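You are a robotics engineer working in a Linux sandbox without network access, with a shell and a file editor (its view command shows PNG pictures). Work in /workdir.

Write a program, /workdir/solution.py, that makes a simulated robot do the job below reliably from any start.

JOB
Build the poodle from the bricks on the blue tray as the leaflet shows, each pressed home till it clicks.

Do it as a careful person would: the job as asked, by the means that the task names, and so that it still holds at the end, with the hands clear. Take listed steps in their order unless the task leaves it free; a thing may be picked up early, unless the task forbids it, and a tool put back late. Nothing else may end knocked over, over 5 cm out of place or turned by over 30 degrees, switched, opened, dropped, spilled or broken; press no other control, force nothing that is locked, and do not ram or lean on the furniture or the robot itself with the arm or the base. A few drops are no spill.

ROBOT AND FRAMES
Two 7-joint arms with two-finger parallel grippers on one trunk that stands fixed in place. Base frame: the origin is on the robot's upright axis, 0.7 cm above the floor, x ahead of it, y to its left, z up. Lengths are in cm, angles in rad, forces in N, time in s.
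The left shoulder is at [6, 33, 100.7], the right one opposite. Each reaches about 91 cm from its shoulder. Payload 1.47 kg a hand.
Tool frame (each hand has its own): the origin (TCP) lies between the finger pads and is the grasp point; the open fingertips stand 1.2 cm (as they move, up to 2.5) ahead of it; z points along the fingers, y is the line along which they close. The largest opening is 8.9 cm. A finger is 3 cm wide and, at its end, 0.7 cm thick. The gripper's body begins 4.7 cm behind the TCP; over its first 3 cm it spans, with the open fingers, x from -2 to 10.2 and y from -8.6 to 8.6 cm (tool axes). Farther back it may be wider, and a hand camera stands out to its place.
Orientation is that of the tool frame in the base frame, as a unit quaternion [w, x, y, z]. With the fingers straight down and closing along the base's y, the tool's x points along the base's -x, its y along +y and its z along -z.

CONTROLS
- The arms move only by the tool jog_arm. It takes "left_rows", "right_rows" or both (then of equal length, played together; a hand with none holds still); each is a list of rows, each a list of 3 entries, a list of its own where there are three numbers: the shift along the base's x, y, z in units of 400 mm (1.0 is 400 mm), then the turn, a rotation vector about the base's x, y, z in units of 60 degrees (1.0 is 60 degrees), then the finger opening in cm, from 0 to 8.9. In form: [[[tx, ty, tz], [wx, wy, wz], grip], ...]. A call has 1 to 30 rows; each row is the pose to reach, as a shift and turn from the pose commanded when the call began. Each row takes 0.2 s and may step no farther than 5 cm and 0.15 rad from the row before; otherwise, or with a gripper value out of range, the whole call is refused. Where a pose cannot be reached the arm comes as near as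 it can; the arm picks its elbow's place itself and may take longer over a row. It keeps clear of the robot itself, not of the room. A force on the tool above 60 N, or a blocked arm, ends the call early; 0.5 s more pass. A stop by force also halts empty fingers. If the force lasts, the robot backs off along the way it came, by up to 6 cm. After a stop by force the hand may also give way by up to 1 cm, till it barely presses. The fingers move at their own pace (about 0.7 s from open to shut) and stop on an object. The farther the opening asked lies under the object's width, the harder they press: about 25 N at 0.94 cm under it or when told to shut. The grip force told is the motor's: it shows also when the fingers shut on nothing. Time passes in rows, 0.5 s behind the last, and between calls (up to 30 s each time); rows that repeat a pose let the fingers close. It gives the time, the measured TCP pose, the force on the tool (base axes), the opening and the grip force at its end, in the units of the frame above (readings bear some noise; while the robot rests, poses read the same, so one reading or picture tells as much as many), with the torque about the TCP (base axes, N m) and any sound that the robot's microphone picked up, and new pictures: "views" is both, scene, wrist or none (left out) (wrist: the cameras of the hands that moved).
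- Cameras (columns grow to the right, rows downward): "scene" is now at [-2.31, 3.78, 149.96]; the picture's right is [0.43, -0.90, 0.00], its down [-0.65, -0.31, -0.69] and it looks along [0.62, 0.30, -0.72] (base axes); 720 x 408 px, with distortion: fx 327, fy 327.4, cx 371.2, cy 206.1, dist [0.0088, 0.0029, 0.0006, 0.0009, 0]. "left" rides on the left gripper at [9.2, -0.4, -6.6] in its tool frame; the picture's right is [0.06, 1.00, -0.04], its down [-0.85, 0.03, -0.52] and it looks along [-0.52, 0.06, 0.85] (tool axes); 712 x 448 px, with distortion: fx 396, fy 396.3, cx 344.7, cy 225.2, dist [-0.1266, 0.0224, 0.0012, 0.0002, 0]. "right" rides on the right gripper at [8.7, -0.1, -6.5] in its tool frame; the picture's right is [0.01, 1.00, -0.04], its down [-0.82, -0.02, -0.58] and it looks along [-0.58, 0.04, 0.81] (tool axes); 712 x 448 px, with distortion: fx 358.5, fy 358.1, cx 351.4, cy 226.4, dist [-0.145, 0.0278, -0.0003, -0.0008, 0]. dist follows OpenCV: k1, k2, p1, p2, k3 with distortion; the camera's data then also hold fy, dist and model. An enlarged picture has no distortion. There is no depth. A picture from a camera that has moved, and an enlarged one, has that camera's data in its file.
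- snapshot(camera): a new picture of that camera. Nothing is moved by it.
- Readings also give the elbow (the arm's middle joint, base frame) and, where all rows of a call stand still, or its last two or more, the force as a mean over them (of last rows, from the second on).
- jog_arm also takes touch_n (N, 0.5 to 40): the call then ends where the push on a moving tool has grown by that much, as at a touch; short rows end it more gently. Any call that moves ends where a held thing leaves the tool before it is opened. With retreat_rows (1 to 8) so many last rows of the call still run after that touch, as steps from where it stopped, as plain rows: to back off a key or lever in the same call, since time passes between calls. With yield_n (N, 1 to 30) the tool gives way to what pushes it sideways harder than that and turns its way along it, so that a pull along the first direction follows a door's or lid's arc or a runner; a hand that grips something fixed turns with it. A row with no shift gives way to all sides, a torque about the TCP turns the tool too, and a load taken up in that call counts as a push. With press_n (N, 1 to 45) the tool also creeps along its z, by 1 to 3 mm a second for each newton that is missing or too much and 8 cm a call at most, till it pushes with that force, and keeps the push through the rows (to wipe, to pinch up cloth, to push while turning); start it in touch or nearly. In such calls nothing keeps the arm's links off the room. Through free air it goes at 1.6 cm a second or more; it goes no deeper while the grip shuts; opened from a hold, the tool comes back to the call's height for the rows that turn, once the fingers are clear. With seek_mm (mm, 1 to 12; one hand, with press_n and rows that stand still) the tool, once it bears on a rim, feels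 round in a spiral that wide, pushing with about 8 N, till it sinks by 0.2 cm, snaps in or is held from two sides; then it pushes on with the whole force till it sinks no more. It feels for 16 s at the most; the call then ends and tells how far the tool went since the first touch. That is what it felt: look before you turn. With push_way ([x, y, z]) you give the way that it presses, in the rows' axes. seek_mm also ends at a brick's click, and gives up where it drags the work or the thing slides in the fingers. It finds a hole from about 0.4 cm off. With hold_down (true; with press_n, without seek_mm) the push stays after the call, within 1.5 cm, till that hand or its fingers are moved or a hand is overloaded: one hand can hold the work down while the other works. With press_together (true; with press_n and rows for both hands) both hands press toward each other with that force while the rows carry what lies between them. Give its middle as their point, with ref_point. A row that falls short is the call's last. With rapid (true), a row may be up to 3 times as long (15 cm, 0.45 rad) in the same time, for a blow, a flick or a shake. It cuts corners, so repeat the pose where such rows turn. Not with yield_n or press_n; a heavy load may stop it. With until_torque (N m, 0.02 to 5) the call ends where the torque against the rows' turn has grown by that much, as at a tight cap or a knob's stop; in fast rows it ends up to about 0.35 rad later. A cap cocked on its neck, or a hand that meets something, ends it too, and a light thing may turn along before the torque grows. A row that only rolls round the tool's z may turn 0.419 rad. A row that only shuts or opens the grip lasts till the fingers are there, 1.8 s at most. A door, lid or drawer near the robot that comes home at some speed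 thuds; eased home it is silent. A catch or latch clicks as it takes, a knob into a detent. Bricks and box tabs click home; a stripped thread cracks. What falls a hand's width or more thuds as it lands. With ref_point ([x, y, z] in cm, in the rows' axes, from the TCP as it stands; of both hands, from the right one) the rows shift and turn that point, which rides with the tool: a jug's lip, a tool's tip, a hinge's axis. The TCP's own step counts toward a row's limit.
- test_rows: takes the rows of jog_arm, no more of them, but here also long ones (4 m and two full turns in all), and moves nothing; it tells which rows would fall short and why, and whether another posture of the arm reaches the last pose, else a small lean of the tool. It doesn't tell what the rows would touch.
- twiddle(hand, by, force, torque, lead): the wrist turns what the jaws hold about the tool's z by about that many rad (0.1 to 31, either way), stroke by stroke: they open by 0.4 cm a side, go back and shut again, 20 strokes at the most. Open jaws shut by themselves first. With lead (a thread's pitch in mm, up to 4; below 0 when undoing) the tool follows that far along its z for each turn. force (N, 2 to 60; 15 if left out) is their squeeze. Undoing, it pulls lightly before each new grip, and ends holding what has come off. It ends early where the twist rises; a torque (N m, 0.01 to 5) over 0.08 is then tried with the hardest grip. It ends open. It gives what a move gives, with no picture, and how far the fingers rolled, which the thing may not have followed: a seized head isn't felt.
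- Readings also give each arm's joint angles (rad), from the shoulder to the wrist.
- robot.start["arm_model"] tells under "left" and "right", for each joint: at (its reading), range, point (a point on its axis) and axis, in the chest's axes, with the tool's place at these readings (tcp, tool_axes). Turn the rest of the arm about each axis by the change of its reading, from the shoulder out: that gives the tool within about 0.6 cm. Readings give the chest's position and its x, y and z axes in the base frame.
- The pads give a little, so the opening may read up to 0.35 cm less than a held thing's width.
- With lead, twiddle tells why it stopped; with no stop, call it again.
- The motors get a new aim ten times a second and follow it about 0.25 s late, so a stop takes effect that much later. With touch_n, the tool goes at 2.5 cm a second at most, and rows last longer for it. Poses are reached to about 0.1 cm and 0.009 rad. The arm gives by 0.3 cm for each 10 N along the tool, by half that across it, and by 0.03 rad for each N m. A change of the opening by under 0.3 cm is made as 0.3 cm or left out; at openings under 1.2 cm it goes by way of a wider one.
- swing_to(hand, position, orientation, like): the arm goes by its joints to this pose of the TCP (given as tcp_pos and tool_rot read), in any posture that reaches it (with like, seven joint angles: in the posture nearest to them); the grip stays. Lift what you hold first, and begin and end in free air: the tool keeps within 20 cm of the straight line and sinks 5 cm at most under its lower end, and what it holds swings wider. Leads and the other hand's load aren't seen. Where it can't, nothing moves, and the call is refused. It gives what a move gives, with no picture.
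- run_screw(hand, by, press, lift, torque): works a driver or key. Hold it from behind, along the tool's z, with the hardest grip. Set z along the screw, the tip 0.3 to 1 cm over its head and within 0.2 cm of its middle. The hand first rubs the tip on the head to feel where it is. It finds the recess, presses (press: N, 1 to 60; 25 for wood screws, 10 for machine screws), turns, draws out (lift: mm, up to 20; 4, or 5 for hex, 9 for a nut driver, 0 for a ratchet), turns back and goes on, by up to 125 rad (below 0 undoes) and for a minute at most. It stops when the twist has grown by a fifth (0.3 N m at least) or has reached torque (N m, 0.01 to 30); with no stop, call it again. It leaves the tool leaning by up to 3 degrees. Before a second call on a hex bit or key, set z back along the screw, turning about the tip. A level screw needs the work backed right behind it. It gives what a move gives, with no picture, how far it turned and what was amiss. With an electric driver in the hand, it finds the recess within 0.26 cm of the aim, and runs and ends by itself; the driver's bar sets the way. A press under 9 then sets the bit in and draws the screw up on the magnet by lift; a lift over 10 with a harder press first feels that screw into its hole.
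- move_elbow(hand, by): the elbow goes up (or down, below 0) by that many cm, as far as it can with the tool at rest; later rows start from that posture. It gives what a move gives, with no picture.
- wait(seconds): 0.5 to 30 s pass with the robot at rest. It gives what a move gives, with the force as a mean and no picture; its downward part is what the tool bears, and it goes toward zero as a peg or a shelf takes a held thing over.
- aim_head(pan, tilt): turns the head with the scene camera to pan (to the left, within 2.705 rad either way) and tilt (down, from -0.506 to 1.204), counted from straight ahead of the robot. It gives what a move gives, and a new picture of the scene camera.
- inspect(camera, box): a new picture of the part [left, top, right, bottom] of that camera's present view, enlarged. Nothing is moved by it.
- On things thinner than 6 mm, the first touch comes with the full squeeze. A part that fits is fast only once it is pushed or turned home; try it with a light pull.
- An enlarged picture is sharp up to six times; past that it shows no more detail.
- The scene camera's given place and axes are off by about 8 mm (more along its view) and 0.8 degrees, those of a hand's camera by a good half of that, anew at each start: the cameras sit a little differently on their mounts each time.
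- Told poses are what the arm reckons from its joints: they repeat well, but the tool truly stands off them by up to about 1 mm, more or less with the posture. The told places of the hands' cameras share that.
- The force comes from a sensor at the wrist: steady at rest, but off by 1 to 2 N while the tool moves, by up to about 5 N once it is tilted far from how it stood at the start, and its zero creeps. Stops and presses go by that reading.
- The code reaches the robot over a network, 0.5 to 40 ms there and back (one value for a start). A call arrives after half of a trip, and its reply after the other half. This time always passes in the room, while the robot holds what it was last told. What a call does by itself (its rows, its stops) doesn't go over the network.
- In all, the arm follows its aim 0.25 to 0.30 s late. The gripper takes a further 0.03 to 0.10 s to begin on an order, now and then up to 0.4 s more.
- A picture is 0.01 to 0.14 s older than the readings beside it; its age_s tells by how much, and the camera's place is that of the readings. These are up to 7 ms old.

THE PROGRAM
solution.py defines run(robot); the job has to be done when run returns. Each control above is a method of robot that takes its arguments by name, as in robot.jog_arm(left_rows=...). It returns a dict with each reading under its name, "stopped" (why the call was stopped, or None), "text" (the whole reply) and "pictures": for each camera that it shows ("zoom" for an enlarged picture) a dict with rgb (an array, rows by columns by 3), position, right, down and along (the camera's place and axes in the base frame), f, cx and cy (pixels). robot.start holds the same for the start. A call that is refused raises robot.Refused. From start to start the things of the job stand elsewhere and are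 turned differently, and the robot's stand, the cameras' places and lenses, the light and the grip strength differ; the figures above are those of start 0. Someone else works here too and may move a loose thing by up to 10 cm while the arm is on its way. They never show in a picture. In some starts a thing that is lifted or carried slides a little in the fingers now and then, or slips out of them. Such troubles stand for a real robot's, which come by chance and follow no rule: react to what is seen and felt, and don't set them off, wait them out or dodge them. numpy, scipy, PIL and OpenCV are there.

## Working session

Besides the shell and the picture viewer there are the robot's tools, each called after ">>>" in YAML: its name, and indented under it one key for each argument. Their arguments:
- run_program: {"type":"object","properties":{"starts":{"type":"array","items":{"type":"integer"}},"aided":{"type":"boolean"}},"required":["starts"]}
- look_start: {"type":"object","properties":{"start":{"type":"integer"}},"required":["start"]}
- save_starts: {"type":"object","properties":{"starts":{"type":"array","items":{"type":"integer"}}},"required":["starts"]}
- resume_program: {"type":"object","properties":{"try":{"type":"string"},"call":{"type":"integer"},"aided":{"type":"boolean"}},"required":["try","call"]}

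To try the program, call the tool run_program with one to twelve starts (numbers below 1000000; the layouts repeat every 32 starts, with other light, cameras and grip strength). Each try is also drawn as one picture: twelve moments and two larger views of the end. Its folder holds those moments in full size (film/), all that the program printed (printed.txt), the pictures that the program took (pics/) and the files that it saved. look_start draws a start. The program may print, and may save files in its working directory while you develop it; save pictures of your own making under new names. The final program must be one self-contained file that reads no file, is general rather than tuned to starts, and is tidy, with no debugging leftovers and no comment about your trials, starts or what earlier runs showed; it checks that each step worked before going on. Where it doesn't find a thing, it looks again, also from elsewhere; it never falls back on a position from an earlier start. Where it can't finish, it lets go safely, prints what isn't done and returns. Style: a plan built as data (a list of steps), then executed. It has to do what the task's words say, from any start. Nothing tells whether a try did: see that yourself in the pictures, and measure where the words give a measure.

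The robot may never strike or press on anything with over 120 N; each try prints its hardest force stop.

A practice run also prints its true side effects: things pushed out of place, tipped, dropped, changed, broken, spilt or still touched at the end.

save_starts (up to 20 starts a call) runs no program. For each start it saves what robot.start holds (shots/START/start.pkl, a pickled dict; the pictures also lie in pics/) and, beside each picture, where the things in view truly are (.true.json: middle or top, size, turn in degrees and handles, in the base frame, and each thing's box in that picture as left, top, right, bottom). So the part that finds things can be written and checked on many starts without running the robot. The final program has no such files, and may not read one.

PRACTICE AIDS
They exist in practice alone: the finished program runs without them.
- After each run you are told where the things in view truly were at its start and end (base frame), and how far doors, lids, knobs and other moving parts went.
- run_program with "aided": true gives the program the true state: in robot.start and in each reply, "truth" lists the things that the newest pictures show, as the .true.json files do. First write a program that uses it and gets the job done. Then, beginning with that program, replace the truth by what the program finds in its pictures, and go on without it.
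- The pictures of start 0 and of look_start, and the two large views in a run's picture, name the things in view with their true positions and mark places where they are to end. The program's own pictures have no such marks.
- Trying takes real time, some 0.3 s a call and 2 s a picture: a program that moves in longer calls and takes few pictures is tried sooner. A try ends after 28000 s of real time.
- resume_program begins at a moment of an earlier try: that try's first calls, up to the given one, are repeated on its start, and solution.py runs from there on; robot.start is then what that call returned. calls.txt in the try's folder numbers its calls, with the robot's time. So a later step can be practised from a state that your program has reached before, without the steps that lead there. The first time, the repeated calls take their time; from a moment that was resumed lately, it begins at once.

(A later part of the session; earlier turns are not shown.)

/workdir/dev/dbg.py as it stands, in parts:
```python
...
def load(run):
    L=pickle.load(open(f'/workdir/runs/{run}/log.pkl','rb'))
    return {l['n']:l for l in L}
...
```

```bash
cd /workdir && cat dev/p2_find.py dev/p3_hand.py
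```

```text
# ---------------------------------------------------------------- finding things

# log(red / green) and log(blue / green), less those of the tray in the same picture
TINTS = {"blue": (0, 0), "white": (0.23, -0.25), "pink": (0.65, -0.03), "teal": (-0.35, -0.22),
         "green": (-0.33, -0.64)}
ON_TRAY = (0.5, 0.5, 0.08, 0.005, 0.005, 0.2)
ANYHOW = (1, 1, 1, 0.1, 0.1, 0.2)


def tint_of(log_colours):
    return log_colours[..., [0, 2]] - log_colours[..., 1:2]


def colour_names(log_colours, tray_colour):
    gaps = tint_of(log_colours - tray_colour)[..., None, :] - np.array(list(TINTS.values()))
    return np.array(list(TINTS))[np.linalg.norm(gaps, axis=-1).argmin(-1)]


def rectangles(mask, xy, speck=3):
    """For each patch of the mask, largest first: the pose (x along its length) and half sizes of its outline."""
    mask = cv2.morphologyEx(mask.astype(np.uint8), cv2.MORPH_OPEN, np.ones((speck, speck), np.uint8))
    count, labels, stats, _ = cv2.connectedComponentsWithStats(cv2.dilate(mask, np.ones((3, 3), np.uint8)))
    found = []
    for label in sorted(range(1, count), key=lambda i: -stats[i, cv2.CC_STAT_AREA])[:12]:
        centre, size, degrees = cv2.minAreaRect(xy[(labels == label) & (mask > 0)].astype(np.float32))
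        found.append((pose((*centre, 0), np.radians(degrees + 90 * (size[1] > size[0]))), np.sort(size)[::-1] / 2))
    return found


def facing(frame, yaw):
    """The frame, turned half round if that brings it nearer to the yaw."""
    return frame @ pose(yaw=np.pi * (abs(wrap(yaw_of(frame) - yaw)) > np.pi / 2))


def find_tray_and_plate(view, height):
    """The outlines (frame, half sizes) of the blue tray and the green plate, were they at that height."""
    plane = pose(at_height(view.eye[:2] + 30 * view.frame[:2, 2], height))
    flat, valid, xy = view.flatten(plane, (36, 50), 0.2)
    flat = cv2.GaussianBlur(flat, (0, 0), 1)
    blueness = flat[..., 2] - flat[..., 0]
    blue = valid & (blueness > np.percentile(blueness[valid], [25, 90]).mean())
    for tray, tray_half in rectangles(blue, xy, 7)[:1]:
        inside = valid & (Solid(tray, tray_half, -1, 1).distance(at_height(xy, 0)) < 0)
        green = inside & (colour_names(flat, np.median(flat[inside & blue], 0)) == "green")
        for plate, half in rectangles(green, xy):
            if 4 < half[0] < 14 and 1.8 < half[0] / half[1] < 3.3:
                return [(facing(plane @ frame, -np.pi / 2), size) for frame, size in ((tray, tray_half), (plate, half))]
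    raise Trouble("the blue tray with the green base plate is not in sight")


def rescaled(frame, eye, factor):
    """The frame moved along its line of sight to that many times its distance."""
    return pose((frame[:3, 3] - eye) * (factor - 1)) @ frame


def measure_bare_plate(view, guess, fingers):
    """The base plate's pose from a rough guess; the spacing of its studs tells its distance."""
    tops = raised(guess, BASE.top)
    xy, _, _ = find_studs(view, tops, BASE.half + 1, 0.4)
    gaps = np.linalg.norm(xy[None] - xy[:, None], axis=2)
    gaps = gaps[np.abs(gaps - PITCH) < 0.3]
    if len(gaps) > 20:
        guess = raised(rescaled(tops, view.eye, PITCH / gaps.mean()), -BASE.top)
    return measure(view, Piece(BASE, guess), ANYHOW, fingers)


def measure(view, piece, freedom, blockers):
    """The pose of a single piece that lies about where it is expected."""
    alone = [Piece(piece.kind, np.eye(4))]
    if piece.kind.smooth:
        return fit_pose(view, alone, piece.frame, freedom, blockers, (0.3, 0.2, 0.1, 0.06, 0.04, 0.04))
    return fit_pose(view, alone, snap_to_studs(view, piece), freedom, blockers)


def corners(piece, margin):
    reach = piece.kind.half + margin
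    return apply(piece.frame, [[x * reach[0], y * reach[1], z] for x in (-1, 1) for y in (-1, 1)
                               for z in (0, piece.kind.top)])


def in_plain_sight(view, points, blockers):
    return view.shows(view.project(points)).all() and not any(b.hides(points, view.eye, 0.1).any() for b in blockers)


def find_loose_pieces(view, tray, area, half, blockers):
    """The pieces that stand on the tray within the area, a frame on its floor with these half sizes."""
    flat, valid, xy = view.flatten(raised(area, PLATE / 2), half, 0.08)
    floor = apply(area, at_height(xy, 0))
    valid &= tray.distance(floor) < 0
    tray_colour = np.median(flat[valid], 0)
    found = []

    def keep(kind, fit):
        piece = Piece(kind, fit.frame)
        outline = apply(piece.frame, at_height((kind.half + 0.7) * [[1, 1], [1, -1], [-1, 1], [-1, -1]], kind.top))
        good = fit.support > 0.55 and in_plain_sight(view, outline, blockers)
        if good:
            found.append(piece)
        return good

    for kinds in ((PINK_2X6, PINK_2X3, PINK_2X2, WHITE_2X3, ROUND), (TEAL_2X2,)):
        studs, strength, colours = find_studs(view, raised(area, kinds[0].top), half, 0.33)
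        names = colour_names(colours, tray_colour)
        for kind in kinds:
            pool = np.flatnonzero(names == kind.colour)
            for score, frame, used in stud_patterns(kind, studs[pool], strength[pool]):
                complete = len(used) >= 0.9 * len(kind.studs) and (names[pool[used]] == kind.colour).all()
                if complete and score > 0.4:
                    keep(kind, fit_pose(view, [Piece(kind, np.eye(4))], area @ frame, ON_TRAY, blockers))
                    names[pool[used]] = "taken"
    flat = cv2.GaussianBlur(flat, (0, 0), 1)
    dark = valid & (colour_names(flat, tray_colour) == "white") & ((flat - tray_colour)[..., 2] < -0.4)
    for frame, size in rectangles(dark, xy, 5):
        if np.abs(size - TILE.half - 0.1).max() < 0.45:
            keep(TILE, measure(view, Piece(TILE, area @ frame), ON_TRAY, blockers))
    return found


# ---------------------------------------------------------------- the hand

FINGERS_DOWN = pose(turn=(0, np.pi, 0))
SHOULDERS = {"left": np.array([6.0, 33.0, 100.7]), "right": np.array([6.0, -33.0, 100.7])}
WRIST_MIDDLE = {"left": -2.6, "right": 2.6}
WIDE_OPEN = 8.9


class Trouble(Exception):
    """A step did not go as planned."""


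def fingertip(opening):
    """How far the fingertips stand ahead of the TCP; they swing on a link as they close."""
    return np.sqrt(5.5 ** 2 - (opening / 2 - 0.9) ** 2) - 3.0


def finger_solids(tool, opening):
    tip, solids = fingertip(opening), []
    for side in (-1, 1):
        for thickness, end in ((0.7, tip), (1.4, tip - 1.6)):
            middle = tool @ pose((0, side * (opening + thickness) / 2, 0))
            solids.append(Solid(middle, np.array([1.55, thickness / 2]), -4.7, end))
    return solids


def tool_pose(position, heading, lean=(0, 0, 0)):
    """Fingers down; at heading 0 the camera is on the robot's side of them."""
    return pose(position, turn=lean) @ pose(yaw=heading) @ FINGERS_DOWN


def lean_of(tool):
    axis = np.cross([0, 0, -1], tool[:3, 2])
    return axis / np.sinc(np.arccos(np.clip(-tool[2, 2], -1, 1)) / np.pi)


class Chain:
    """An arm's joints, from the robot's own model of them."""

    def __init__(self, start, side):
        model = start["arm_model"][side]
        self.chest = pose(start["chest position"])
        self.chest[:3, :3] = np.transpose(start["chest axes"])
        self.rest, self.limits = np.array(model["at"]), np.array(model["range"])
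        self.points, self.axes = np.array(model["point"]), np.array(model["axis"])
        self.tool = pose(model["tcp"])
        self.tool[:3, :3] = np.transpose(model["tool_axes"])

    def forward(self, angles):
        """The tool's pose and the elbow's position."""
        turns = Rotation.from_rotvec(self.axes * (angles - self.rest)[:, None]).as_matrix()
        frames, link = [self.chest], np.eye(4)
        for turn, point in zip(turns, self.points):
            link[:3, :3], link[:3, 3] = turn, point - turn @ point
            frames.append(frames[-1] @ link)
        return frames[-1] @ self.tool, apply(frames[3], self.points[3])


class Hand:
    """One arm with its gripper and camera."""

    def __init__(self, robot, side):
        self.robot, self.side, self.reading = robot, side, robot.start
        self.grip = WIDE_OPEN
        self.lens = View(robot.start["pictures"].get(side) or robot.snapshot(camera=side)["pictures"][side])
        self.mount = inverse(self.frame) @ self.lens.told
        self.correction = np.eye(4)

    @property
    def frame(self):
        w, x, y, z = self.reading[self.side + "_tool_rot"]
        return pose(self.position, turn=Rotation.from_quat([x, y, z, w]).as_rotvec())

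    @property
    def position(self):
        return np.array(self.reading[self.side + "_tcp_pos"], float)

    @property
    def force(self):
        return np.array(self.reading[self.side + "_wrist_force"], float)

    @property
    def opening(self):
        return self.reading[self.side + "_gripper_width"]

    def heard(self, sound):
        return sound in str(self.reading.get("heard", ""))

    def heading_of(self, tool):
        """The tool's heading, unwrapped to the turn that the wrist joint can make, and that turn."""
        out = tool[:3, 3] - SHOULDERS[self.side]
        middle = np.arctan2(out[1], out[0]) + WRIST_MIDDLE[self.side]
        twist = wrap(yaw_of(pose(turn=-lean_of(tool)) @ tool @ FINGERS_DOWN) - middle)
        return middle + twist, twist

    def path(self, goals, stride=4.0):
        """Poses, a row apart, from where the tool is through the goals."""
        knots = [np.r_[tool[:3, 3], self.heading_of(tool)[0], lean_of(tool)] for tool in [self.frame, *goals]]
        poses = []
        for a, b in zip(knots, knots[1:]):
            count = int(max(np.linalg.norm((b - a)[:3]) / stride, np.linalg.norm((b - a)[3:]) / 0.135)) + 1
            poses += [tool_pose(knot[:3], knot[3], knot[4:]) for knot in np.linspace(a, b, count + 1)[1:]]
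        return poses

    def rows(self, poses):
        start = self.frame
        return {self.side + "_rows": [[((goal - start)[:3, 3] / 40).tolist(),
                                       (turn_of(goal @ inverse(start)) * 3 / np.pi).tolist(),
                                       float(self.grip)] for goal in poses]}

    def move(self, *goals, grip=None, stride=4.0, rest=0, **options):
        """Goes through the goals, or stays without any; tells why it was stopped, if it was."""
        self.grip = self.grip if grip is None else grip
        poses = self.path(goals, stride) or [self.frame]
        poses += poses[-1:] * rest
        for first in range(0, len(poses), 22):
            self.reading = self.robot.jog_arm(**self.rows(poses[first:first + 22]), **options)
            if self.reading["stopped"]:
                break
        return self.reading["stopped"]

    def look(self, points=None):
        """A picture from the hand's camera, enlarged to the given points if there are any."""
        if points is None:
            return View(self.robot.snapshot(camera=self.side)["pictures"][self.side], self.correction)
        self.lens.frame = self.frame @ self.mount @ self.correction
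        pixels = self.lens.project(points)
        low = np.clip(pixels.min(0), 0, self.lens.size - 60)
        high = np.clip(pixels.max(0), low + 60, self.lens.size)
        reply = self.robot.inspect(camera=self.side, box=[*low.tolist(), *high.tolist()])
        return View(reply["pictures"]["zoom"], self.correction)

    def frame_in(self, view):
        """The tool's pose at the moment of a picture."""
        return view.told @ inverse(self.mount)
```

```bash
cd /workdir && cat dev/p4_build.py
```

```text
# ---------------------------------------------------------------- the plan


@dataclass(frozen=True)
class Step:
    """One piece of the leaflet. Stud columns count from 0 at the plate's tail end."""
    panel: int
    part: str
    kind: Kind
    column: float
    level: float
    crosswise: bool = False
    stand_off: float = 0.0

    @property
    def seat(self):
        return pose(((self.column - (BASE.columns - 1) / 2) * PITCH, 0, self.level), np.pi / 2 * self.crosswise)


PLAN = [
    Step(2, "hind paw", ROUND, 1.5, PLATE),
    Step(2, "front paw", ROUND, 5.5, PLATE),
    Step(3, "hind leg", PINK_2X2, 1.5, PLATE + BRICK),
    Step(3, "front leg", PINK_2X2, 5.5, PLATE + BRICK),
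    Step(4, "body", PINK_2X6, 3.5, PLATE + 2 * BRICK),
    Step(5, "tail", ROUND, 1.5, PLATE + 3 * BRICK),
    Step(5, "chest", WHITE_2X3, 5.0, PLATE + 3 * BRICK),
    Step(6, "collar", TEAL_2X2, 5.5, PLATE + 4 * BRICK),
    Step(7, "head", PINK_2X3, 6.0, 2 * PLATE + 4 * BRICK),
    Step(8, "topknot", ROUND, 5.5, 2 * PLATE + 5 * BRICK),
    Step(8, "nose", TILE, 7.0, 2 * PLATE + 5 * BRICK, crosswise=True, stand_off=0.2),
]

# ---------------------------------------------------------------- choosing a grasp

JAW_PLAY = 0.9
ARM_REACH, WRIST_BACK, WRIST_ASIDE = 63.6, 24.7, 7.6


def overreach(tool):
    """By how much the wrist would lie beyond the left arm's easy reach."""
    out = apply(tool, (0, 0, -WRIST_BACK)) - SHOULDERS["left"]
    along = out @ tool[:3, 2]
    return np.hypot(np.sqrt(out @ out - along ** 2) - WRIST_ASIDE, along) - ARM_REACH


def within_reach(tool, pivot=None):
    """The pose, leaning toward the shoulder about the pivot as far as it must to be reached."""
    pivot = tool[:3, 3] if pivot is None else pivot
    axis = np.cross(pivot - SHOULDERS["left"], (0, 0, 1))
    nod = pose(pivot, turn=0.02 * axis / np.linalg.norm(axis)) @ pose(-pivot)
    for _ in range(30):
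        if overreach(tool) < -1:
            break
        tool = nod @ tool
    return tool


def finger_points(opening):
    tip = fingertip(opening)
    return np.array([[x, side * (opening / 2 + out), tip - up] for x in np.linspace(-1.5, 1.5, 7) for side in (-1, 1)
                     for out, up in ((0, 0), (0.7, 0), (0.7, 0.9), (0, 1.8), (1.4, 1.8), (1.4, 3))])


def body_points(opening):
    """Points on the gripper's links, camera, housing and wrist, in the tool frame."""
    links = [[x, side * (4.3 + opening / 2), z] for x in (-2, 2) for side in (-1, 1) for z in (-4.5, -8)]
    camera = [[x, y, z] for x in (5, 8.5, 12) for y in (-4.5, 0, 4.5) for z in (-4.5, -11)]
    wrist = [[5.5 * np.cos(a), 5.5 * np.sin(a), z] for a in np.arange(12) * np.pi / 6 for z in (-11, -28)]
    return np.array(links + camera + wrist)


def clearance(points, solids):
    return min([solid.distance(points).min() for solid in solids], default=9)


def squeeze_cost(gap, wanted):
    """Grows gently as a gap falls under what is wanted, and steeply once it is gone."""
    return 3 * max(1 - gap / wanted, 0) ** 2 + 30 * (gap < 0)


@dataclass
class Grasp:
    tool: np.ndarray
    held: np.ndarray
    width: float
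    tip_height: float
    cost: float


def holds(kind):
    """The ways to hold a piece: (tool pose in the piece's frame, width between the jaws, tip height, cost)."""
    tip_height = 0.8 if kind.height > PLATE else 0.1
    for degrees in range(0, 360, 15 if kind.round else 90):
        across = degrees % 180 == 0
        width, length = 2 * (kind.half[::-1] if across else kind.half)
        for shift in (0, -0.2 * length, 0.2 * length) if width < 6 else ():
            for lean in (0, -0.08, 0.08, -0.16, 0.16, -0.28, 0.28):
                tips = pose(yaw=np.radians(degrees)) @ pose((shift, 0, tip_height + 1.5 * abs(np.sin(lean))))
                tool = tips @ pose(turn=(0, lean, 0)) @ FINGERS_DOWN @ pose((0, 0, -fingertip(width)))
                cost = 8 * abs(lean) + 1.2 * (shift != 0) + 1.0 * (degrees % 90 != 0) + 1.0 * (abs(width - 3.2) > 1)
                yield tool, width, tip_height, cost


# ---------------------------------------------------------------- building

HOVER, POISE = 4.2, 0.7


class Builder:
    def __init__(self, robot):
        self.robot = robot
        self.hand = Hand(robot, "left")
        self.tray = None
        self.base = None
        self.built = [Piece(BASE, np.eye(4))]
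        self.loose = []

    # -- what is known

    @property
    def floor(self):
        return self.tray.frame[2, 3]

    def model_solids(self):
        return [piece.moved(self.base).bounds() for piece in self.built]

    def rim_solids(self):
        (x, y), t = self.tray.half, TRAY_RIM_WIDTH / 2
        return [Solid(self.tray.frame @ pose((side * a, side * b, 0)), np.array(half), -1, TRAY_RIM_HEIGHT)
                for side in (-1, 1) for a, b, half in ((x - t, 0, (t, y)), (0, y - t, (x, t)))]

    def fingers_in(self, view):
        return finger_solids(self.hand.frame_in(view), self.hand.opening)

    def travel(self, *goals, **options):
        """Rises clear of the model and crosses to the goals, at a height where nothing is in the way."""
        safe = self.base[2, 3] + max(piece.position[2] + piece.kind.top for piece in self.built) + 5
        safe = max(safe, self.base[2, 3] + 8)
        lifted = [within_reach(raised(tool, safe - tool[2, 3])) for tool in (self.hand.frame, goals[0])
                  if tool[2, 3] < safe - 0.5]
        self.expect_free(self.hand.move(*lifted, *goals, rest=1, **options))

    @staticmethod
    def expect_free(stopped):
        if stopped:
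            raise Trouble(stopped)

    # -- getting ready

    def park_right_hand(self):
        right = Hand(self.robot, "right")
        if right.position[1] > -30:
            self.expect_free(right.move(tool_pose((32, -38, max(right.position[2], 120)), 0)))

    def find_plate_roughly(self):
        start = self.hand.position
        for shift in ((0, 0, 0), (0, -12, 6), (-6, -6, 10), (8, -18, 8)):
            if any(shift):
                self.hand.move(tool_pose(start + shift, -0.2), grip=WIDE_OPEN, rest=1)
            view = self.hand.look()
            try:
                _, (frame, half) = find_tray_and_plate(view, start[2] - 28)
            except Trouble:
                continue
            return raised(rescaled(frame, view.eye, BASE.half[0] / half[0]), -PLATE)
        raise Trouble("the blue tray with the green base plate was not found")

    def overview(self, height=33):
        """A wide picture of the whole tray."""
        position = apply(self.base, (0, -5, height))
        self.travel(tool_pose(position, self.forward_heading(position, self.base)), grip=WIDE_OPEN)
        return self.hand.look()

    @staticmethod
    def forward_heading(position, frame):
        out = position - SHOULDERS["left"]
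        return min(wrap(yaw_of(frame) + np.pi / 2), np.arctan2(out[1], out[0]) + 0.25)

    def sight_plate(self):
        view = self.hand.look(corners(Piece(BASE, self.base), 1.5))
        fit = measure_bare_plate(view, self.base, self.fingers_in(view))
        say('plate', six(fit.frame), fit.support)  #DBG
        if fit.support < 0.5:
            raise Trouble("the base plate's studs are not where its outline was")
        self.base = fit.frame
        return view.told, inverse(view.frame) @ fit.frame

    def calibrate(self):
        """Finds the camera's true place on the hand from views of the plate, and the height by touch."""
        hand = self.hand
        self.base = self.find_plate_roughly()
        wide = self.overview()
        self.base = raised(find_tray_and_plate(wide, self.base[2, 3] + PLATE)[1][0], -PLATE)
        self.sight_plate()
        sights = []
        for x, y, turn in ((0, 2, 1.3), (-2, 0, -np.pi), (0, -2, -np.pi / 2), (3, 0, 0)):
            self.travel(tool_pose(apply(self.base, (x, y, 11)), yaw_of(self.base) + turn))
            sights.append(self.sight_plate())
        jaws = 3 * PITCH - 0.7
        touch = tool_pose(apply(self.base, (0, 0, BASE.top + fingertip(jaws))), yaw_of(self.base))
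        self.expect_free(hand.move(raised(touch, 1.6), grip=jaws))
        if not hand.move(raised(touch, -1.6), stride=0.15, touch_n=3):
            raise Trouble("the base plate was not felt")
        floor = hand.position[2] - fingertip(jaws) - BASE.top
        hand.move(raised(hand.frame, 3))

        def misfit(values):
            correction, plate = pose(values[:3], turn=values[3:6]), pose((*values[6:8], floor), values[8])
            errors = [inverse(plate) @ told @ correction @ seen for told, seen in sights]
            return np.r_[np.ravel([(error[:3, 3] / 0.06, turn_of(error) / 0.003) for error in errors]),
                         values[:3] / 0.5, values[3:6] / 0.01]

        result = least_squares(misfit, np.r_[np.zeros(6), self.base[:2, 3], yaw_of(self.base)])
        say('calib', result.x, floor, np.abs(result.fun).max(), result.fun.round(1))  #DBG
        if np.abs(result.fun).max() > 5:
            raise Trouble("the views of the base plate do not agree")
        hand.correction = pose(result.x[:3], turn=result.x[3:6])
        self.base = pose((*result.x[6:8], floor), result.x[8])
        wide.frame = wide.told @ hand.correction
        (frame, half), _ = find_tray_and_plate(wide, floor + TRAY_RIM_HEIGHT / 2)
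        self.tray = Solid(raised(frame, -TRAY_RIM_HEIGHT / 2), half, -50, 50)
        say('tray', six(self.tray.frame), half)  #DBG

    def survey(self):
        """Looks over the tray, a quarter at a time, for the loose pieces."""
        self.loose = []
        quarter = self.tray.half / 2
        for x, y in ((-1, -1), (1, -1), (1, 1), (-1, 1)):
            area = self.tray.frame @ pose((*(quarter - 0.5) * (x, y), 0))
            position = apply(area, (-4 * x, -2.5, 28))
            self.travel(within_reach(tool_pose(position, self.forward_heading(position, area))), grip=WIDE_OPEN)
            self.scan(area, quarter + (5, 4))
        say('survey', [(p.kind.name, p.position.round(1).tolist()) for p in self.loose])  #DBG

    def scan(self, area, half):
        """Looks at a part of the tray and notes the pieces there."""
        view = self.hand.look(apply(area, at_height(half * [[1, 0], [-1, 0], [0, 1], [0, -1]], 1)))
        found = find_loose_pieces(view, self.tray, area, half + 2, self.fingers_in(view) + self.model_solids())
        found = [piece for piece in found if clearance(piece.position, self.model_solids()[:1]) > 0.5]
        self.loose = found + [old for old in self.loose if clearance(old.position, [p.bounds() for p in found]) > 0.5]
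        return found

    # -- picking up

    def overhang_cost(self, points):
        """Beyond the tray stand a wall, the leaflet and toys; the hand is to stay over the tray."""
        x, y, _ = apply(inverse(self.tray.frame), points).T
        left, right, far = -x.min() - self.tray.half[0], x.max() - self.tray.half[0], y.max() - self.tray.half[1]
        return squeeze_cost(4.2 - left, 1.5) + squeeze_cost(4 - right, 3) + squeeze_cost(7.5 - far, 4)

    def choose_grasp(self, step, piece):
        """The hold that leaves most room, both on the tray and on the model."""
        model = self.model_solids()
        near = [other.bounds() for other in self.loose
                if other is not piece and np.linalg.norm(other.position - piece.position) < 13]
        around = near + self.rim_solids() + model
        seat = Piece(step.kind, self.base @ step.seat)
        best = None
        for hold, width, tip_height, cost in sorted(holds(step.kind), key=lambda way: way[3]):
            if best and cost > best.cost:
                break
            fingers, body = finger_points(width + JAW_PLAY), body_points(width + JAW_PLAY)
            placing = seat.frame @ hold
            eye = (placing @ self.hand.mount)[:3, 3]
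            cost += squeeze_cost(clearance(apply(placing, fingers), model[1:]) + 0.1, 0.2)
            cost += 4 * np.mean(np.any([solid.hides(corners(seat, 0), eye, -0.5) for solid in model], 0))
            cost += squeeze_cost(2.6 - abs(self.hand.heading_of(placing)[1]), 0.3)
            cost += 0.3 * (placing[:3, 0] @ self.base[:3, 0] + 1)
            for turn in np.arange(0, 6.2, step.kind.symmetry):
                tool = piece.frame @ pose(yaw=turn) @ hold
                heading, twist = self.hand.heading_of(tool)
                total = (cost + squeeze_cost(2.85 - abs(twist + 0.1), 0.3) + squeeze_cost(-overreach(tool), 0.3)
                         + 0.1 * abs(heading - self.hand.heading_of(placing)[0]))
                if best and total > best.cost:
                    continue
                total += (squeeze_cost(clearance(apply(tool, fingers), around), 0.6)
                          + squeeze_cost(clearance(apply(tool, body), model), 2)
                          + self.overhang_cost(apply(tool, body)))
                if not best or total < best.cost:
                    best = Grasp(tool, inverse(hold), width, tip_height, total)
        return best

    def look_closely(self, piece, heading):
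        """Goes over a piece and measures it and its neighbours; None if it is no longer there."""
        over = tool_pose(piece.position + (0, 0, 14), heading)
        self.travel(within_reach(over, piece.position), grip=6.0)
        self.loose.remove(piece)
        found = self.scan(pose(at_height(piece.position[:2], self.floor), heading), np.full(2, piece.kind.half[0] + 3.5))
        same = [other for other in found if other.kind == piece.kind]
        return min(same, key=lambda other: np.linalg.norm(other.position - piece.position), default=None)

    def select(self, step):
        """Finds the piece of the step's kind that is easiest to take, and how to take it."""
        if not any(piece.kind == step.kind for piece in self.loose):
            self.survey()
        options = [(self.choose_grasp(step, piece), piece) for piece in self.loose if piece.kind == step.kind]
        if not options:
            raise Trouble(f"no {step.kind.name} stands on the tray")
        grasp, piece = min(options, key=lambda option: option[0].cost)
        seen = self.look_closely(piece, self.hand.heading_of(grasp.tool)[0])
        if seen is None:
            raise Trouble(f"the {step.kind.name} is no longer where it was")
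        say('close', seen.position, 'moved', seen.position - piece.position)  #DBG
        self.loose.remove(seen)
        return self.choose_grasp(step, seen)

    def pick_up(self, grasp):
        """Takes the piece and gives its pose in the tool frame."""
        hand, opening = self.hand, grasp.width + JAW_PLAY
        say('grasp', six(FINGERS_DOWN @ grasp.held), 'cost', grasp.cost, 'heading', np.array(hand.heading_of(grasp.tool)), 'over', overreach(grasp.tool))  #DBG
        above = raised(grasp.tool, ROUND.top + 0.5 - grasp.tip_height)
        self.travel(within_reach(raised(above, 5)), above, grip=opening)
        goal = grasp.tool
        if grasp.tip_height < 0.5:
            if not hand.move(raised(goal, -0.6), stride=0.3, touch_n=3) or hand.position[2] > goal[2, 3] + 0.2:
                raise Trouble("the fingertips did not meet the tray beside the piece")
            say('tray felt at', hand.position[2] - goal[2, 3])  #DBG
            lift = grasp.tip_height + max(fingertip(grasp.width) - fingertip(opening), 0)
            goal = raised(goal, hand.position[2] + lift - goal[2, 3])
            hand.move(goal)
        elif hand.move(goal, stride=0.5, touch_n=4):
            raise Trouble("the fingers met something on the way down")
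        lying = goal @ grasp.held
        hand.move(grip=0)
        if abs(hand.opening - grasp.width) > 0.35:
            raise Trouble("the fingers did not close on the piece")
        held = inverse(hand.frame) @ lying
        held[1, 3] = 0
        self.expect_free(hand.move(above))
        return held

    # -- putting on

    def measure_held(self, view, kind, held):
        tool = self.hand.frame_in(view)
        freedom = (0.3, 0.3, 0.05, 0.02, 0.02, 0.02) if kind.smooth else ANYHOW
        fit = measure(view, Piece(kind, tool @ held), freedom, self.fingers_in(view))
        say('held', six(FINGERS_DOWN @ inverse(tool) @ fit.frame), 'change', six(inverse(tool @ held) @ fit.frame), fit.support)  #DBG
        if fit.support < 0.45:
            raise Trouble("the piece does not sit in the fingers as it should")
        return inverse(tool) @ fit.frame

    def measure_model(self, view, blockers, freedom=(0.5, 0.5, 0.1, 0.004, 0.004, 0.1)):
        guesses = self.base, snap_to_studs(view, Piece(BASE, self.base))
        fit = max((fit_pose(view, self.built, guess, freedom, blockers) for guess in guesses), key=lambda f: f.support)
        say('model', six(fit.frame), 'change', six(inverse(self.base) @ fit.frame), fit.support)  #DBG
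        if fit.support < 0.45:
            raise Trouble("the model is not where it was")
        self.base = fit.frame

    def line_up(self, step, held):
        """Brings the held piece just over its studs, by the camera; gives its measured pose in the hand."""
        hand, kind = self.hand, step.kind

        def aim(height, stand_off=0.0):
            return self.base @ pose((stand_off, 0, height)) @ step.seat @ inverse(held)

        def blockers():
            return self.fingers_in(view) + [Piece(kind, hand.frame_in(view) @ held).bounds()]

        self.travel(aim(HOVER))
        view = hand.look(corners(Piece(kind, hand.frame @ held), 0.8))
        held = self.measure_held(view, kind, held)
        view = hand.look(np.vstack([corners(piece.moved(self.base), 0.5) for piece in self.built]))
        self.measure_model(view, blockers())
        self.expect_free(hand.move(aim(HOVER - 1, step.stand_off), aim(POISE, step.stand_off), stride=1, rest=2))
        view = hand.look(corners(Piece(kind, self.base @ step.seat), 2))
        held = self.measure_held(view, kind, held)
        say('rel', six(inverse(self.base @ step.seat) @ hand.frame_in(view) @ held))  #DBG
        for _ in range(3):
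            if np.linalg.norm((aim(POISE) - hand.frame)[:2, 3]) < 0.04:
                break
            hand.move(aim(POISE), rest=1)
        return held

    def press_home(self, step, held):
        hand = self.hand
        home = self.base @ step.seat @ inverse(held)
        hand.move(raised(home, -0.3), stride=0.1, touch_n=3)
        say('touch', (hand.frame - home)[:3, 3])  #DBG
        clicked = hand.heard("click")
        for force in (14, 22, 32, 42):
            if clicked:
                break
            hand.move(rest=5, press_n=force, yield_n=1.5, push_way=[0, 0, -1])
            clicked = hand.heard("click")
        say('pressed', (hand.frame - home)[:3, 3], clicked)  #DBG
        hand.move(rest=3, press_n=2, yield_n=1.5, push_way=[0, 0, -1])
        if not clicked:
            raise Trouble("the piece did not click")

    def let_go(self, width):
        self.hand.move(grip=width + JAW_PLAY)
        self.hand.move(raised(self.hand.frame, 5))

    def check_seated(self, step):
        piece = Piece(step.kind, step.seat)
        view = self.hand.look(corners(piece.moved(self.base), 2.5))
        self.measure_model(view, self.fingers_in(view) + [piece.moved(self.base).bounds()])
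        fit = measure(view, piece.moved(self.base), ON_TRAY if step.kind.smooth else ANYHOW, self.fingers_in(view))
        say('seated', six(inverse(self.base @ step.seat) @ fit.frame), fit.support)  #DBG
        self.built.append(piece)

    def carry_out(self, step):
        say('=====', step.part)  #DBG
        grasp = self.select(step)
        held = self.line_up(step, self.pick_up(grasp))
        self.press_home(step, held)
        self.let_go(grasp.width)
        self.check_seated(step)


def run(robot):
    builder = Builder(robot)
    try:
        builder.park_right_hand()
        builder.calibrate()
        builder.survey()
        for step in PLAN:
            builder.carry_out(step)
        builder.overview(30)
    except Trouble as trouble:
        print("TROUBLE", trouble)
        builder.hand.look()
```

```bash
cd /workdir && cat dev/spy.py dev/exp2.py dev/tr.sh dev/show.py dev/elbow.py dev/dbg.py; ls runs; dev/tr.sh $(ls runs | sed -n 9p) 150 | head -150
```

```text
import pickle as _pk, sys as _sys, traceback as _tb
class Spy:
    """dev only: logs all calls"""
    def __init__(s, robot):
        s._r = robot; s.start = robot.start; s.Refused = robot.Refused; s.n = 0; s.log = []; s.out = open('trace.txt', 'w')
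        s.note('start', {}, robot.start)
    def note(s, name, kw, r):
        pics = {c: dict(p, rgb=cv2.imencode('.png', np.asarray(p['rgb']))[1]) for c, p in r.get('pictures', {}).items() if c in ('left', 'zoom')}
        who = '/'.join([f.name for f in _tb.extract_stack() if f.filename == _tb.extract_stack()[-1].filename and f.name not in ('note', 'call', 'run', 'real_run', 'move', '__init__')][-3:])
        s.log.append(dict(n=s.n, name=name, who=who, kw=kw, r=dict(r, pictures=pics)))
        k = {a: (np.round(b, 2).tolist() if not isinstance(b, str) else b) for a, b in kw.items() if 'rows' not in a and a not in ('box', 'camera')}
        rows = kw.get('left_rows')
        extra = [l for l in r['text'].split('\n') if not l.startswith(('right', 'chest', 'head', 'left_', 'left joints', 't:', 'left mean'))] if name != 'inspect' else ''
        print(s.n, r.get('t'), who, name if name != 'jog_arm' else '', k or '', ('d=%s g=%.1f' % ((np.array(rows[-1][0]) * 40).round(2).tolist(), rows[-1][2])) if rows else '',
              *([] if name in ('inspect', 'snapshot', 'test_rows') else ['p', r.get('left_tcp_pos'), 'F', r.get('left_wrist_force'), 'w', r.get('left_gripper_width')]), extra or '', file=s.out, flush=True)
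    def __getattr__(s, name):
        def call(**kw):
            r = getattr(s._r, name)(**kw); s.n += 1; s.note(name, kw, r); return r
        return call
def say(*a):
    print('   #', *[np.round(x, 3).tolist() if isinstance(x, (np.ndarray, float, np.floating)) else x for x in a], file=SPY.out, flush=True)
def six(T): return np.r_[T[:3,3].round(2), np.degrees(turn_of(T)).round(1)]
real_run = run
def run(robot):
    global SPY
    SPY = Spy(robot)
    try: real_run(SPY)
    finally: _pk.dump(SPY.log, open('log.pkl', 'wb'))

def run(robot):
    H=Hand(robot,'left'); C=Chain(robot.start,'left')
    def ik(T,y):
        q0=np.array(H.reading['left_joint angles'])
        def res(q):
            t,e=C.forward(q); d=inverse(T)@t
            return np.r_[d[:3,3]*10,turn_of(d)*200,(e[1]-y),(q-q0)*.1]
        return least_squares(res,q0,bounds=C.limits.T).x
    def st(tag): print(tag,H.reading['t'],H.position,np.round(H.reading['left_elbow']),np.round(H.reading['left_joint angles'],2),H.reading['stopped'])
    def swing(T,y):
        q=ik(T,y); x,yy,z,w=Rotation.from_matrix(T[:3,:3]).as_quat(); print('like',q.round(2))
        try: H.reading=robot.swing_to(hand='left',position=T[:3,3].tolist(),orientation=[w,x,yy,z],like=q.tolist())
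        except robot.Refused as e: print('refused',e)
        st('swing')
    A=tool_pose((45,30,106),-1.5); B=tool_pose((60,39,106),-1.9)
    H.move(A); st('A'); H.move(B); st('B'); H.move(A); st('A')
    swing(B,22); H.move(raised(B,-8)); st('down'); H.move(B,stride=.5); st('up slow'); H.move(A); st('A'); H.move(B); st('B'); H.move(A); st('A')
    H.reading=robot.move_elbow(hand='left',by=-5); st('elbow'); H.move(B); st('B'); H.move(A); st('A')
    swing(tool_pose((62,48,106),-4.5),24); H.move(raised(H.frame,-8)); st('down');H.move(raised(H.frame,8)); H.move(A); st('A')
    swing(tool_pose((50,52,106),-1.5),24)
#!/bin/bash
# compact trace: tr.sh RUN
grep -v -E ' (inspect|snapshot) ' /workdir/runs/$1/trace.txt | sed -E "s/ \(left hand\): the force on the tool changed.*//; s/[a-z_]+\/[a-z_]+\/([a-z_]+)/\1/; s/, 'yield_n.*\]\}//; s/  +/ /g; s/, /,/g" | cut -c1-${2:-200}
import sys; sys.path.insert(0,'/workdir/dev')
from dbg import *
M=load(sys.argv[1]); ns=[n for n in M if M[n]['r']['pictures']]
sel=[ns[int(a)] if a.startswith('-') else int(a) for a in sys.argv[2:]]
print(sel); sheet([pic(M[n])['rgb'][:,:,::-1] for n in sel],'/workdir/dev/b.png',min(3,len(sel)) if len(sel)!=4 else 2,0.7 if len(sel)>2 else 1)
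import sys; sys.path.insert(0,'/workdir/dev')
from dbg import *
M=load(sys.argv[1]); k=0
for n,l in M.items():
    if 'travel' in l['who'] or n==0 or l['name'] in('move_elbow','swing_to'):
        k+=1
        if k%int(sys.argv[2])==0 or n==0: r=l['r']; print(n,l['name'][:5],np.round(r['left_tcp_pos']),'elbow',np.round(r['left_elbow']),np.round(r['left_joint angles'],2))
import cv2,numpy as np
def draw(S,view,pieces,frame,blockers=(),im=None,k=1):
    if im is None:
        im=np.clip(np.exp(view.log)-10,0,255).astype(np.uint8)[:,:,::-1].copy(); im=cv2.resize(im,None,fx=k,fy=k)
    e=S.visible_edges(view,pieces,frame,blockers)
    if len(e)==0: return im
    px,n,sh,cl,sc=S.match_edges(view,e,frame,0.04)
    for p,s,c in zip(px,sh,cl):
        ok=abs(s)<max(1,0.02*sc) and c>0.1
        cv2.circle(im,tuple(np.round(((p+.5)*k-.5)*16).astype(int)),16,(0,255,255) if ok else (0,0,255),-1,cv2.LINE_AA,4)
    return im
def sheet(ims,path,cols=3,f=1):
    ims=[cv2.resize(i,None,fx=f,fy=f,interpolation=cv2.INTER_AREA) for i in ims]
    h=min(i.shape[0] for i in ims); w=min(i.shape[1] for i in ims); ims=[i[:h,:w] for i in ims]
    while len(ims)%cols: ims.append(ims[0]*0)
    cv2.imwrite(path,np.vstack([np.hstack(ims[i:i+cols]) for i in range(0,len(ims),cols)]))
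import pickle
def load(run):
    L=pickle.load(open(f'/workdir/runs/{run}/log.pkl','rb'))
    return {l['n']:l for l in L}
def pic(l):
    p=list(l['r']['pictures'].values())[0]
    return dict(p,rgb=cv2.imdecode(p['rgb'],1))
002_start1
004_start0
004_start1
005_start2
005_start3
005_start39
005_start41
005_start5
006_start0
007_start0
008_start0
009_start0
010_start7grep: /workdir/runs/006_start0/trace.txt: No such file or directory
```

```bash
cd /workdir && dev/tr.sh 009_start0 130 | head -90; cat runs/010_start7/printed.txt | head -40; python3 -c "
import pickle
s=pickle.load(open('shots/0/start.pkl','rb'))
print(s['arm_model']['left']); print([k for k in s])"
```

```text
0 0.0 start p [29.86,35.39,119.66] F [0.0,0.0,0.0] w 8.88 
2 1.9 travel d=[10.38,-10.01,2.35] g=8.9 p [40.26,25.35,122.05] F [0.0,0.2,0.0] w 8.88 
 # plate [45.05,26.07,89.6,0.2,-0.0,-85.3] 0.994
5 4.2 calibrate/travel d=[6.75,0.86,-21.44] g=8.9 p [46.96,26.24,100.54] F [0.2,0.1,0.1] w 8.88 
 # plate [45.03,26.06,89.57,0.2,-0.2,-85.4] 0.975
7 9.3 calibrate/travel d=[-1.42,1.21,0.02] g=8.9 p [45.52,27.45,100.56] F [0.1,0.1,0.2] w 8.88 
8 12.3 calibrate/travel d=[-0.69,0.6,0.01] g=8.9 p [44.85,28.03,100.59] F [0.1,0.0,0.0] w 8.88 
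 # plate [44.65,25.87,89.56,0.3,0.3,-85.4] 0.982
10 15.6 calibrate/travel d=[-2.19,-2.39,-0.03] g=8.9 p [42.68,25.62,100.53] F [0.3,0.0,0.1] w 8.88 
 # plate [44.86,25.57,89.56,-0.3,0.3,-85.4] 0.964
12 19.0 calibrate/travel d=[2.5,-3.04,0.03] g=8.9 p [45.23,22.64,100.6] F [0.1,0.2,-0.2] w 8.88 
 # plate [45.18,25.81,89.58,-0.3,-0.1,-85.4] 0.968
14 20.6 calibrate d=[-0.04,3.19,-5.97] g=4.1 p [45.14,25.75,94.62] F [0.1,0.1,0.0] w 4.08 
15 23.8 calibrate {'touch_n': 3} d=[0.05,0.08,-3.19] g=4.1 p [45.22,25.84,93.16] F [0.3,0.2,0.5] w 4.08 ["stopped in row 13
16 24.5 calibrate d=[0.0,0.0,3.0] g=4.1 p [45.15,25.83,96.14] F [0.3,-0.1,0.2] w 4.08 
 # calib [-0.252,0.107,-0.155,0.005,0.0,0.001,44.914,25.831,-1.491] 89.712 0.598 [0.2,0.2,-0.0,-0.3,0.4,0.1,0.1,-0.1,-0.1,-0.0,0.2
 # tray [53.01,26.73,89.71,0.0,0.0,-84.9] [26.183,16.964]
17 27.9 survey/travel d=[-3.34,8.54,21.57] g=8.9 p [41.83,34.34,117.69] F [0.2,0.1,0.0] w 8.88 
19 30.1 survey/travel d=[1.49,-17.09,0.02] g=8.9 p [43.28,17.19,117.73] F [0.2,0.3,-0.1] w 8.88 
21 32.3 survey/travel d=[15.94,1.47,-0.02] g=8.9 p [59.29,18.72,117.66] F [0.2,0.3,0.2] w 8.88 
23 34.6 survey/travel d=[-1.58,17.06,0.05] g=8.9 p [57.61,35.84,117.8] F [0.2,0.1,0.0] w 8.88 
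 # survey [('pink 2x6 brick',[61.4,25.1,89.7]),('pink 2x3 brick',[62.9,46.3,89.7]),('white 2x3 brick',[59.6,38.6,89.8]),('white ro
 # ===== hind paw
25 39.2 travel d=[-8.85,-27.04,-14.08] g=6.0 p [48.81,8.75,103.7] F [0.3,0.1,0.0] w 5.97 
 # close [48.818,8.84,89.727] moved [0.054,0.037,0.009]
 # grasp [0.0,0.0,-3.26,0.0,0.0,0.0] cost 0.052 heading [-2.011,1.102] over -18.742
27 40.7 travel d=[0.01,0.1,-8.67] g=4.1 p [48.82,8.86,95.01] F [0.3,0.1,-0.1] w 4.08 
28 42.2 carry_out/pick_up {'touch_n': 4} d=[0.0,-0.01,-2.03] g=4.1 p [48.85,8.87,92.95] F [0.2,0.2,0.2] w 4.08 
29 43.2 carry_out/pick_up d=[0.0,0.0,0.0] g=0.0 p [48.85,8.88,92.96] F [0.2,0.2,0.3] w 3.16 
30 44.1 carry_out/pick_up d=[-0.03,-0.03,2.07] g=0.0 p [48.8,8.83,95.05] F [0.3,0.2,-0.1] w 3.16 
31 46.3 travel d=[-4.28,21.82,2.73] g=0.0 p [44.52,30.67,97.75] F [0.4,-0.2,0.0] w 3.16 
 # held [0.04,-0.04,-3.25,0.1,0.1,0.1] change [0.01,-0.04,-0.02,0.2,-0.0,0.0] 0.844
 # model [44.83,25.78,89.72,-0.1,-0.0,-85.3] change [0.05,-0.08,0.01,-0.1,-0.1,0.1] 0.918
34 48.4 carry_out/line_up d=[-0.04,-0.05,-3.45] g=0.0 p [44.48,30.59,94.36] F [0.3,-0.1,0.0] w 3.16 
 # held [0.04,-0.04,-3.25,-0.0,0.0,-0.0] change [-0.0,-0.01,0.0,-0.1,-0.1,-0.1] 0.846
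 # rel [0.04,0.01,0.78,0.1,-0.3,-0.0]
36 50.5 carry_out/press_home {'touch_n': 3} d=[-0.0,0.02,-1.06] g=0.0 p [44.53,30.58,93.92] F [0.1,-0.1,0.2] w 3.16 ["stopped in r
 # touch [0.051,-0.033,0.322]
37 52.2 carry_out/press_home {'press_n': 14 d=[0.0,0.0,0.0] g=0.0 p [44.67,30.58,93.58] F [-2.4,-1.2,15.3] w 3.16 ['heard: click']
 # pressed [0.191,-0.033,-0.018] True
38 53.5 carry_out/press_home {'press_n': 2 d=[0.0,0.0,0.0] g=0.0 p [44.41,30.52,93.55] F [-1.5,-0.1,5.2] w 3.16 
39 54.9 carry_out/let_go d=[0.0,0.0,0.0] g=4.1 p [44.4,30.51,93.55] F [0.2,-0.1,-0.1] w 4.05 
40 55.9 carry_out/let_go d=[0.0,0.0,5.0] g=4.1 p [44.33,30.56,98.44] F [0.1,0.0,-0.1] w 4.05 
 # model [44.75,25.73,89.75,-0.1,0.0,-85.4] change [0.04,-0.09,0.03,-0.0,0.1,-0.1] 0.925
 # seated [0.04,0.01,-0.03,0.1,-0.1,0.0] 0.937
 # ===== front paw
42 59.0 travel d=[-2.66,-22.5,5.27] g=6.0 p [41.7,7.95,103.66] F [0.3,-0.1,0.0] w 6.05 
 # close [41.723,8.091,89.677] moved [0.056,0.03,-0.03]
 # grasp [0.0,0.0,-3.26,0.0,0.0,0.0] cost 0.134 heading [-2.828,0.381] over -23.774
44 60.5 travel d=[0.04,0.15,-8.68] g=4.1 p [41.74,8.22,95.05] F [0.2,-0.1,0.1] w 4.05 
45 62.0 carry_out/pick_up {'touch_n': 4} d=[-0.0,-0.12,-2.12] g=4.1 p [41.78,8.07,92.9] F [0.3,-0.1,0.0] w 4.05 
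46 63.0 carry_out/pick_up d=[0.0,0.0,0.0] g=0.0 p [41.78,8.08,92.9] F [0.3,0.0,0.0] w 3.16 
47 63.7 carry_out/pick_up d=[-0.04,0.02,2.08] g=0.0 p [41.75,8.11,94.98] F [0.4,0.2,-0.2] w 3.16 
48 66.7 travel d=[3.14,16.07,2.84] g=0.0 p [44.84,24.12,97.81] F [0.0,-0.2,0.0] w 3.16 
 # held [0.02,-0.03,-3.2,0.4,-0.1,-0.0] change [-0.01,-0.03,0.03,0.2,-0.1,-0.0] 0.821
 # model [44.82,25.73,89.7,-0.0,0.2,-85.5] change [0.01,0.07,-0.05,-0.0,0.1,-0.0] 0.961
51 69.0 carry_out/line_up d=[0.16,0.02,-3.57] g=0.0 p [45.02,24.2,94.18] F [0.8,0.3,-0.1] w 3.16 
 # held [0.01,-0.03,-3.19,0.3,-0.1,-0.1] change [-0.01,-0.01,0.01,-0.1,-0.0,-0.1] 0.9
 # rel [-0.06,0.01,0.67,-0.6,-0.4,0.0]
53 70.0 carry_out/line_up d=[-0.02,-0.07,0.05] g=0.0 p [45.01,24.12,94.26] F [0.3,0.2,-0.2] w 3.16 
54 72.1 carry_out/press_home {'touch_n': 3} d=[-0.01,0.01,-1.03] g=0.0 p [45.02,24.12,93.87] F [0.3,0.0,0.1] w 3.16 ["stopped in r
 # touch [0.019,-0.013,0.343]
55 73.8 carry_out/press_home {'press_n': 14 d=[0.0,0.0,0.0] g=0.0 p [45.16,24.12,93.53] F [-3.0,-0.1,15.6] w 3.16 ['heard: click']
 # pressed [0.159,-0.013,0.003] True
56 75.2 carry_out/press_home {'press_n': 2 d=[0.0,0.0,0.0] g=0.0 p [44.91,24.1,93.53] F [1.1,0.6,2.3] w 3.16 
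57 76.1 carry_out/let_go d=[0.0,0.0,0.0] g=4.1 p [44.88,24.09,93.4] F [0.4,0.0,-0.2] w 4.05 
58 77.0 carry_out/let_go d=[0.0,0.0,5.0] g=4.1 p [44.86,24.17,98.45] F [0.3,-0.2,-0.1] w 4.05 
 # model [44.71,25.72,89.76,-0.0,0.1,-85.4] change [0.0,-0.11,0.06,0.1,-0.1,0.1] 0.969
 # seated [0.04,0.01,-0.04,0.3,-0.1,0.1] 0.92
 # ===== hind leg
60 79.3 travel d=[19.3,-9.71,5.26] g=6.0 p [64.18,14.35,103.57] F [0.5,0.0,0.0] w 6.05 
 # close [64.18,14.464,89.778] moved [0.019,0.008,0.068]
 # grasp [0.0,0.0,-3.26,0.0,0.0,0.0] cost 0.018 heading [-1.312,1.597] over -7.568
62 80.8 travel d=[-0.01,0.12,-8.49] g=4.1 p [64.16,14.55,95.18] F [0.3,0.0,-0.2] w 4.05 
63 82.4 carry_out/pick_up {'touch_n': 4} d=[0.01,-0.08,-2.15] g=4.1 p [64.22,14.47,93.0] F [0.2,-0.1,0.0] w 4.05 
64 83.3 carry_out/pick_up d=[0.0,0.0,0.0] g=0.0 p [64.22,14.47,93.02] F [0.2,0.1,0.4] w 3.16 
65 84.0 carry_out/pick_up d=[-0.05,0.0,2.06] g=0.0 p [64.08,14.5,95.03] F [0.0,-0.1,-0.5] w 3.16 
66 86.4 travel d=[-19.76,15.98,4.74] g=0.0 p [44.37,30.35,99.76] F [0.5,0.0,-0.2] w 3.16 
 # held [-0.0,-0.05,-3.23,-0.2,-0.0,-0.3] change [0.01,-0.05,0.01,-0.1,0.1,-0.2] 0.829
 # model [44.66,25.73,89.76,0.0,0.2,-85.4] change [-0.02,-0.05,0.0,-0.0,0.1,0.0] 0.921
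69 88.8 carry_out/line_up d=[-0.05,0.15,-3.49] g=0.0 p [44.29,30.57,96.34] F [0.2,0.2,0.0] w 3.16 
 # held [-0.0,-0.05,-3.23,-0.2,-0.0,-0.2] change [0.0,0.0,-0.0,0.1,-0.0,0.1] 0.818
 # rel [-0.1,0.0,0.77,0.2,0.3,0.1]
71 89.8 carry_out/line_up d=[0.03,-0.07,-0.07] g=0.0 p [44.36,30.49,96.24] F [0.2,0.0,-0.1] w 3.16 
72 91.7 carry_out/press_home {'touch_n': 3} d=[-0.04,0.01,-0.97] g=0.0 p [44.38,30.49,95.83] F [0.4,0.0,0.1] w 3.16 ["stopped in r
 # touch [0.06,-0.008,0.261]
73 93.4 carry_out/press_home {'press_n': 14 d=[0.0,0.0,0.0] g=0.0 p [44.41,30.5,95.51] F [-1.2,-0.3,12.6] w 3.16 ['heard: click']
 # pressed [0.09,0.002,-0.059] True
74 94.8 carry_out/press_home {'press_n': 2 d=[0.0,0.0,0.0] g=0.0 p [44.29,30.46,95.53] F [0.8,0.7,2.5] w 3.16 
75 95.7 carry_out/let_go d=[0.0,0.0,0.0] g=4.1 p [44.16,30.51,95.39] F [0.2,0.1,-0.2] w 4.05 
A 3.2 [ 45.01  29.97 106.  ] [  3.  25. 129.] [-0.76 -0.41  0.69  2.07  0.26  1.4   1.48] None
B 4.8 [ 59.99  39.04 106.  ] [ 17.  38. 128.] [-0.72  0.29  0.74  1.49 -0.19  1.44  1.26] None
A 6.5 [ 45.02  30.   106.04] [  3.  25. 129.] [-0.78 -0.42  0.71  2.07  0.27  1.4   1.47] None
like [ 0.89  0.66 -1.47  1.45  0.66  1.6   0.71]
swing 9.9 [ 60.03  39.   106.01] [ 21.  23. 124.] [ 0.88  0.63 -1.43  1.45  0.62  1.58  0.73] None
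down 11.0 [59.95 39.09 97.97] [ 22.  21. 123.] [ 0.94  0.68 -1.4   1.66  0.68  1.39  0.68] None
up slow 15.0 [ 60.01  38.93 106.04] [ 21.  23. 124.] [ 0.88  0.61 -1.41  1.46  0.6   1.58  0.75] None
A 16.7 [ 45.    30.   105.99] [  7.  13. 123.] [ 1.75  0.83 -2.14  2.03  0.67  1.63  1.1 ] None
B 18.2 [ 60.04  38.95 106.07] [ 21.  23. 125.] [ 0.87  0.58 -1.38  1.46  0.58  1.56  0.76] None
A 19.8 [ 44.97  30.1  105.96] [  6.  14. 123.] [ 1.78  0.79 -2.15  2.04  0.64  1.6   1.13] None
elbow 20.8 [ 44.98  30.05 105.96] [ 10.   9. 118.] [ 1.57  1.03 -2.15  2.    0.82  1.78  0.96] None
B 22.4 [ 59.97  38.94 105.95] [ 23.  20. 122.] [ 0.89  0.78 -1.59  1.44  0.8   1.68  0.63] None
A 23.9 [ 45.    30.13 106.  ] [ 10.  10. 119.] [ 1.59  1.01 -2.15  2.01  0.81  1.76  0.98] None
like [ 2.82 -0.37 -3.05  1.3  -0.03  1.47 -1.6 ]
swing 27.6 [ 62.05  48.04 105.96] [ 21.  39. 126.] [ 2.68 -0.39 -2.87  1.29 -0.1   1.48 -1.56] None
down 28.9 [61.99 47.97 98.02] [ 20.  41. 126.] [ 2.43 -0.42 -2.58  1.52 -0.23  1.27 -1.48] None
A 36.0 [ 45.04  29.96 106.06] [  3.  25. 129.] [ 2.38  0.4  -2.45  2.07  0.26  1.4   1.48] None
like [ 0.99  0.54 -1.73  1.75  0.53  1.5   0.83]
swing 38.3 [ 50.5   50.35 105.8 ] [ 17.  22. 126.] [ 1.11  0.58 -1.81  1.81  0.53  1.43  0.86] None
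{'at': [-0.9231, -0.77702, 0.37786, 1.92719, 0.2817, 1.94325, 2.59845], 'range': [[-3.05433, 3.05433], [-2.02458, 2.05949], [-3.05433, 3.05433], [-0.05236, 3.15905], [-3.05433, 3.05433], [-1.65806, 3.10669], [-3.05433, 3.05433]], 'point': [[6.0, 33.0, 0.0], [6.0, 33.0, 0.0], [-6.4, 16.62, 20.89], [-2.75, 18.22, 24.31], [23.39, 31.49, 43.65], [23.39, 31.49, 43.65], [29.88, 35.4, 33.94]], 'axis': [[0.0, 0.0, -1.0], [-0.7975, 0.6034, 0.0], [0.4231, 0.5592, -0.713], [-0.5825, 0.7706, 0.2587], [-0.7981, -0.4817, -0.362], [-0.5166, 0.8562, -0.0005], [0.0014, 0.0014, 1.0]], 'slides': [False, False, False, False, False, False, False], 'tcp': [29.86, 35.38, 18.96], 'tool_axes': [[-1.0, 0.0003, 0.0014], [0.0003, 1.0, -0.0014], [-0.0014, -0.0014, -1.0]]}
['stopped', 'text', 't', 'left_tcp_pos', 'left_tool_rot', 'left_wrist_force', 'left_moment', 'left_gripper_width', 'left_grasp_force', 'left_joint angles', 'left_elbow', 'right_tcp_pos', 'right_tool_rot', 'right_wrist_force', 'right_moment', 'right_gripper_width', 'right_grasp_force', 'right_joint angles', 'right_elbow', 'chest position', 'chest axes', 'head pan, tilt', 'pictures', 'arm_model']
```

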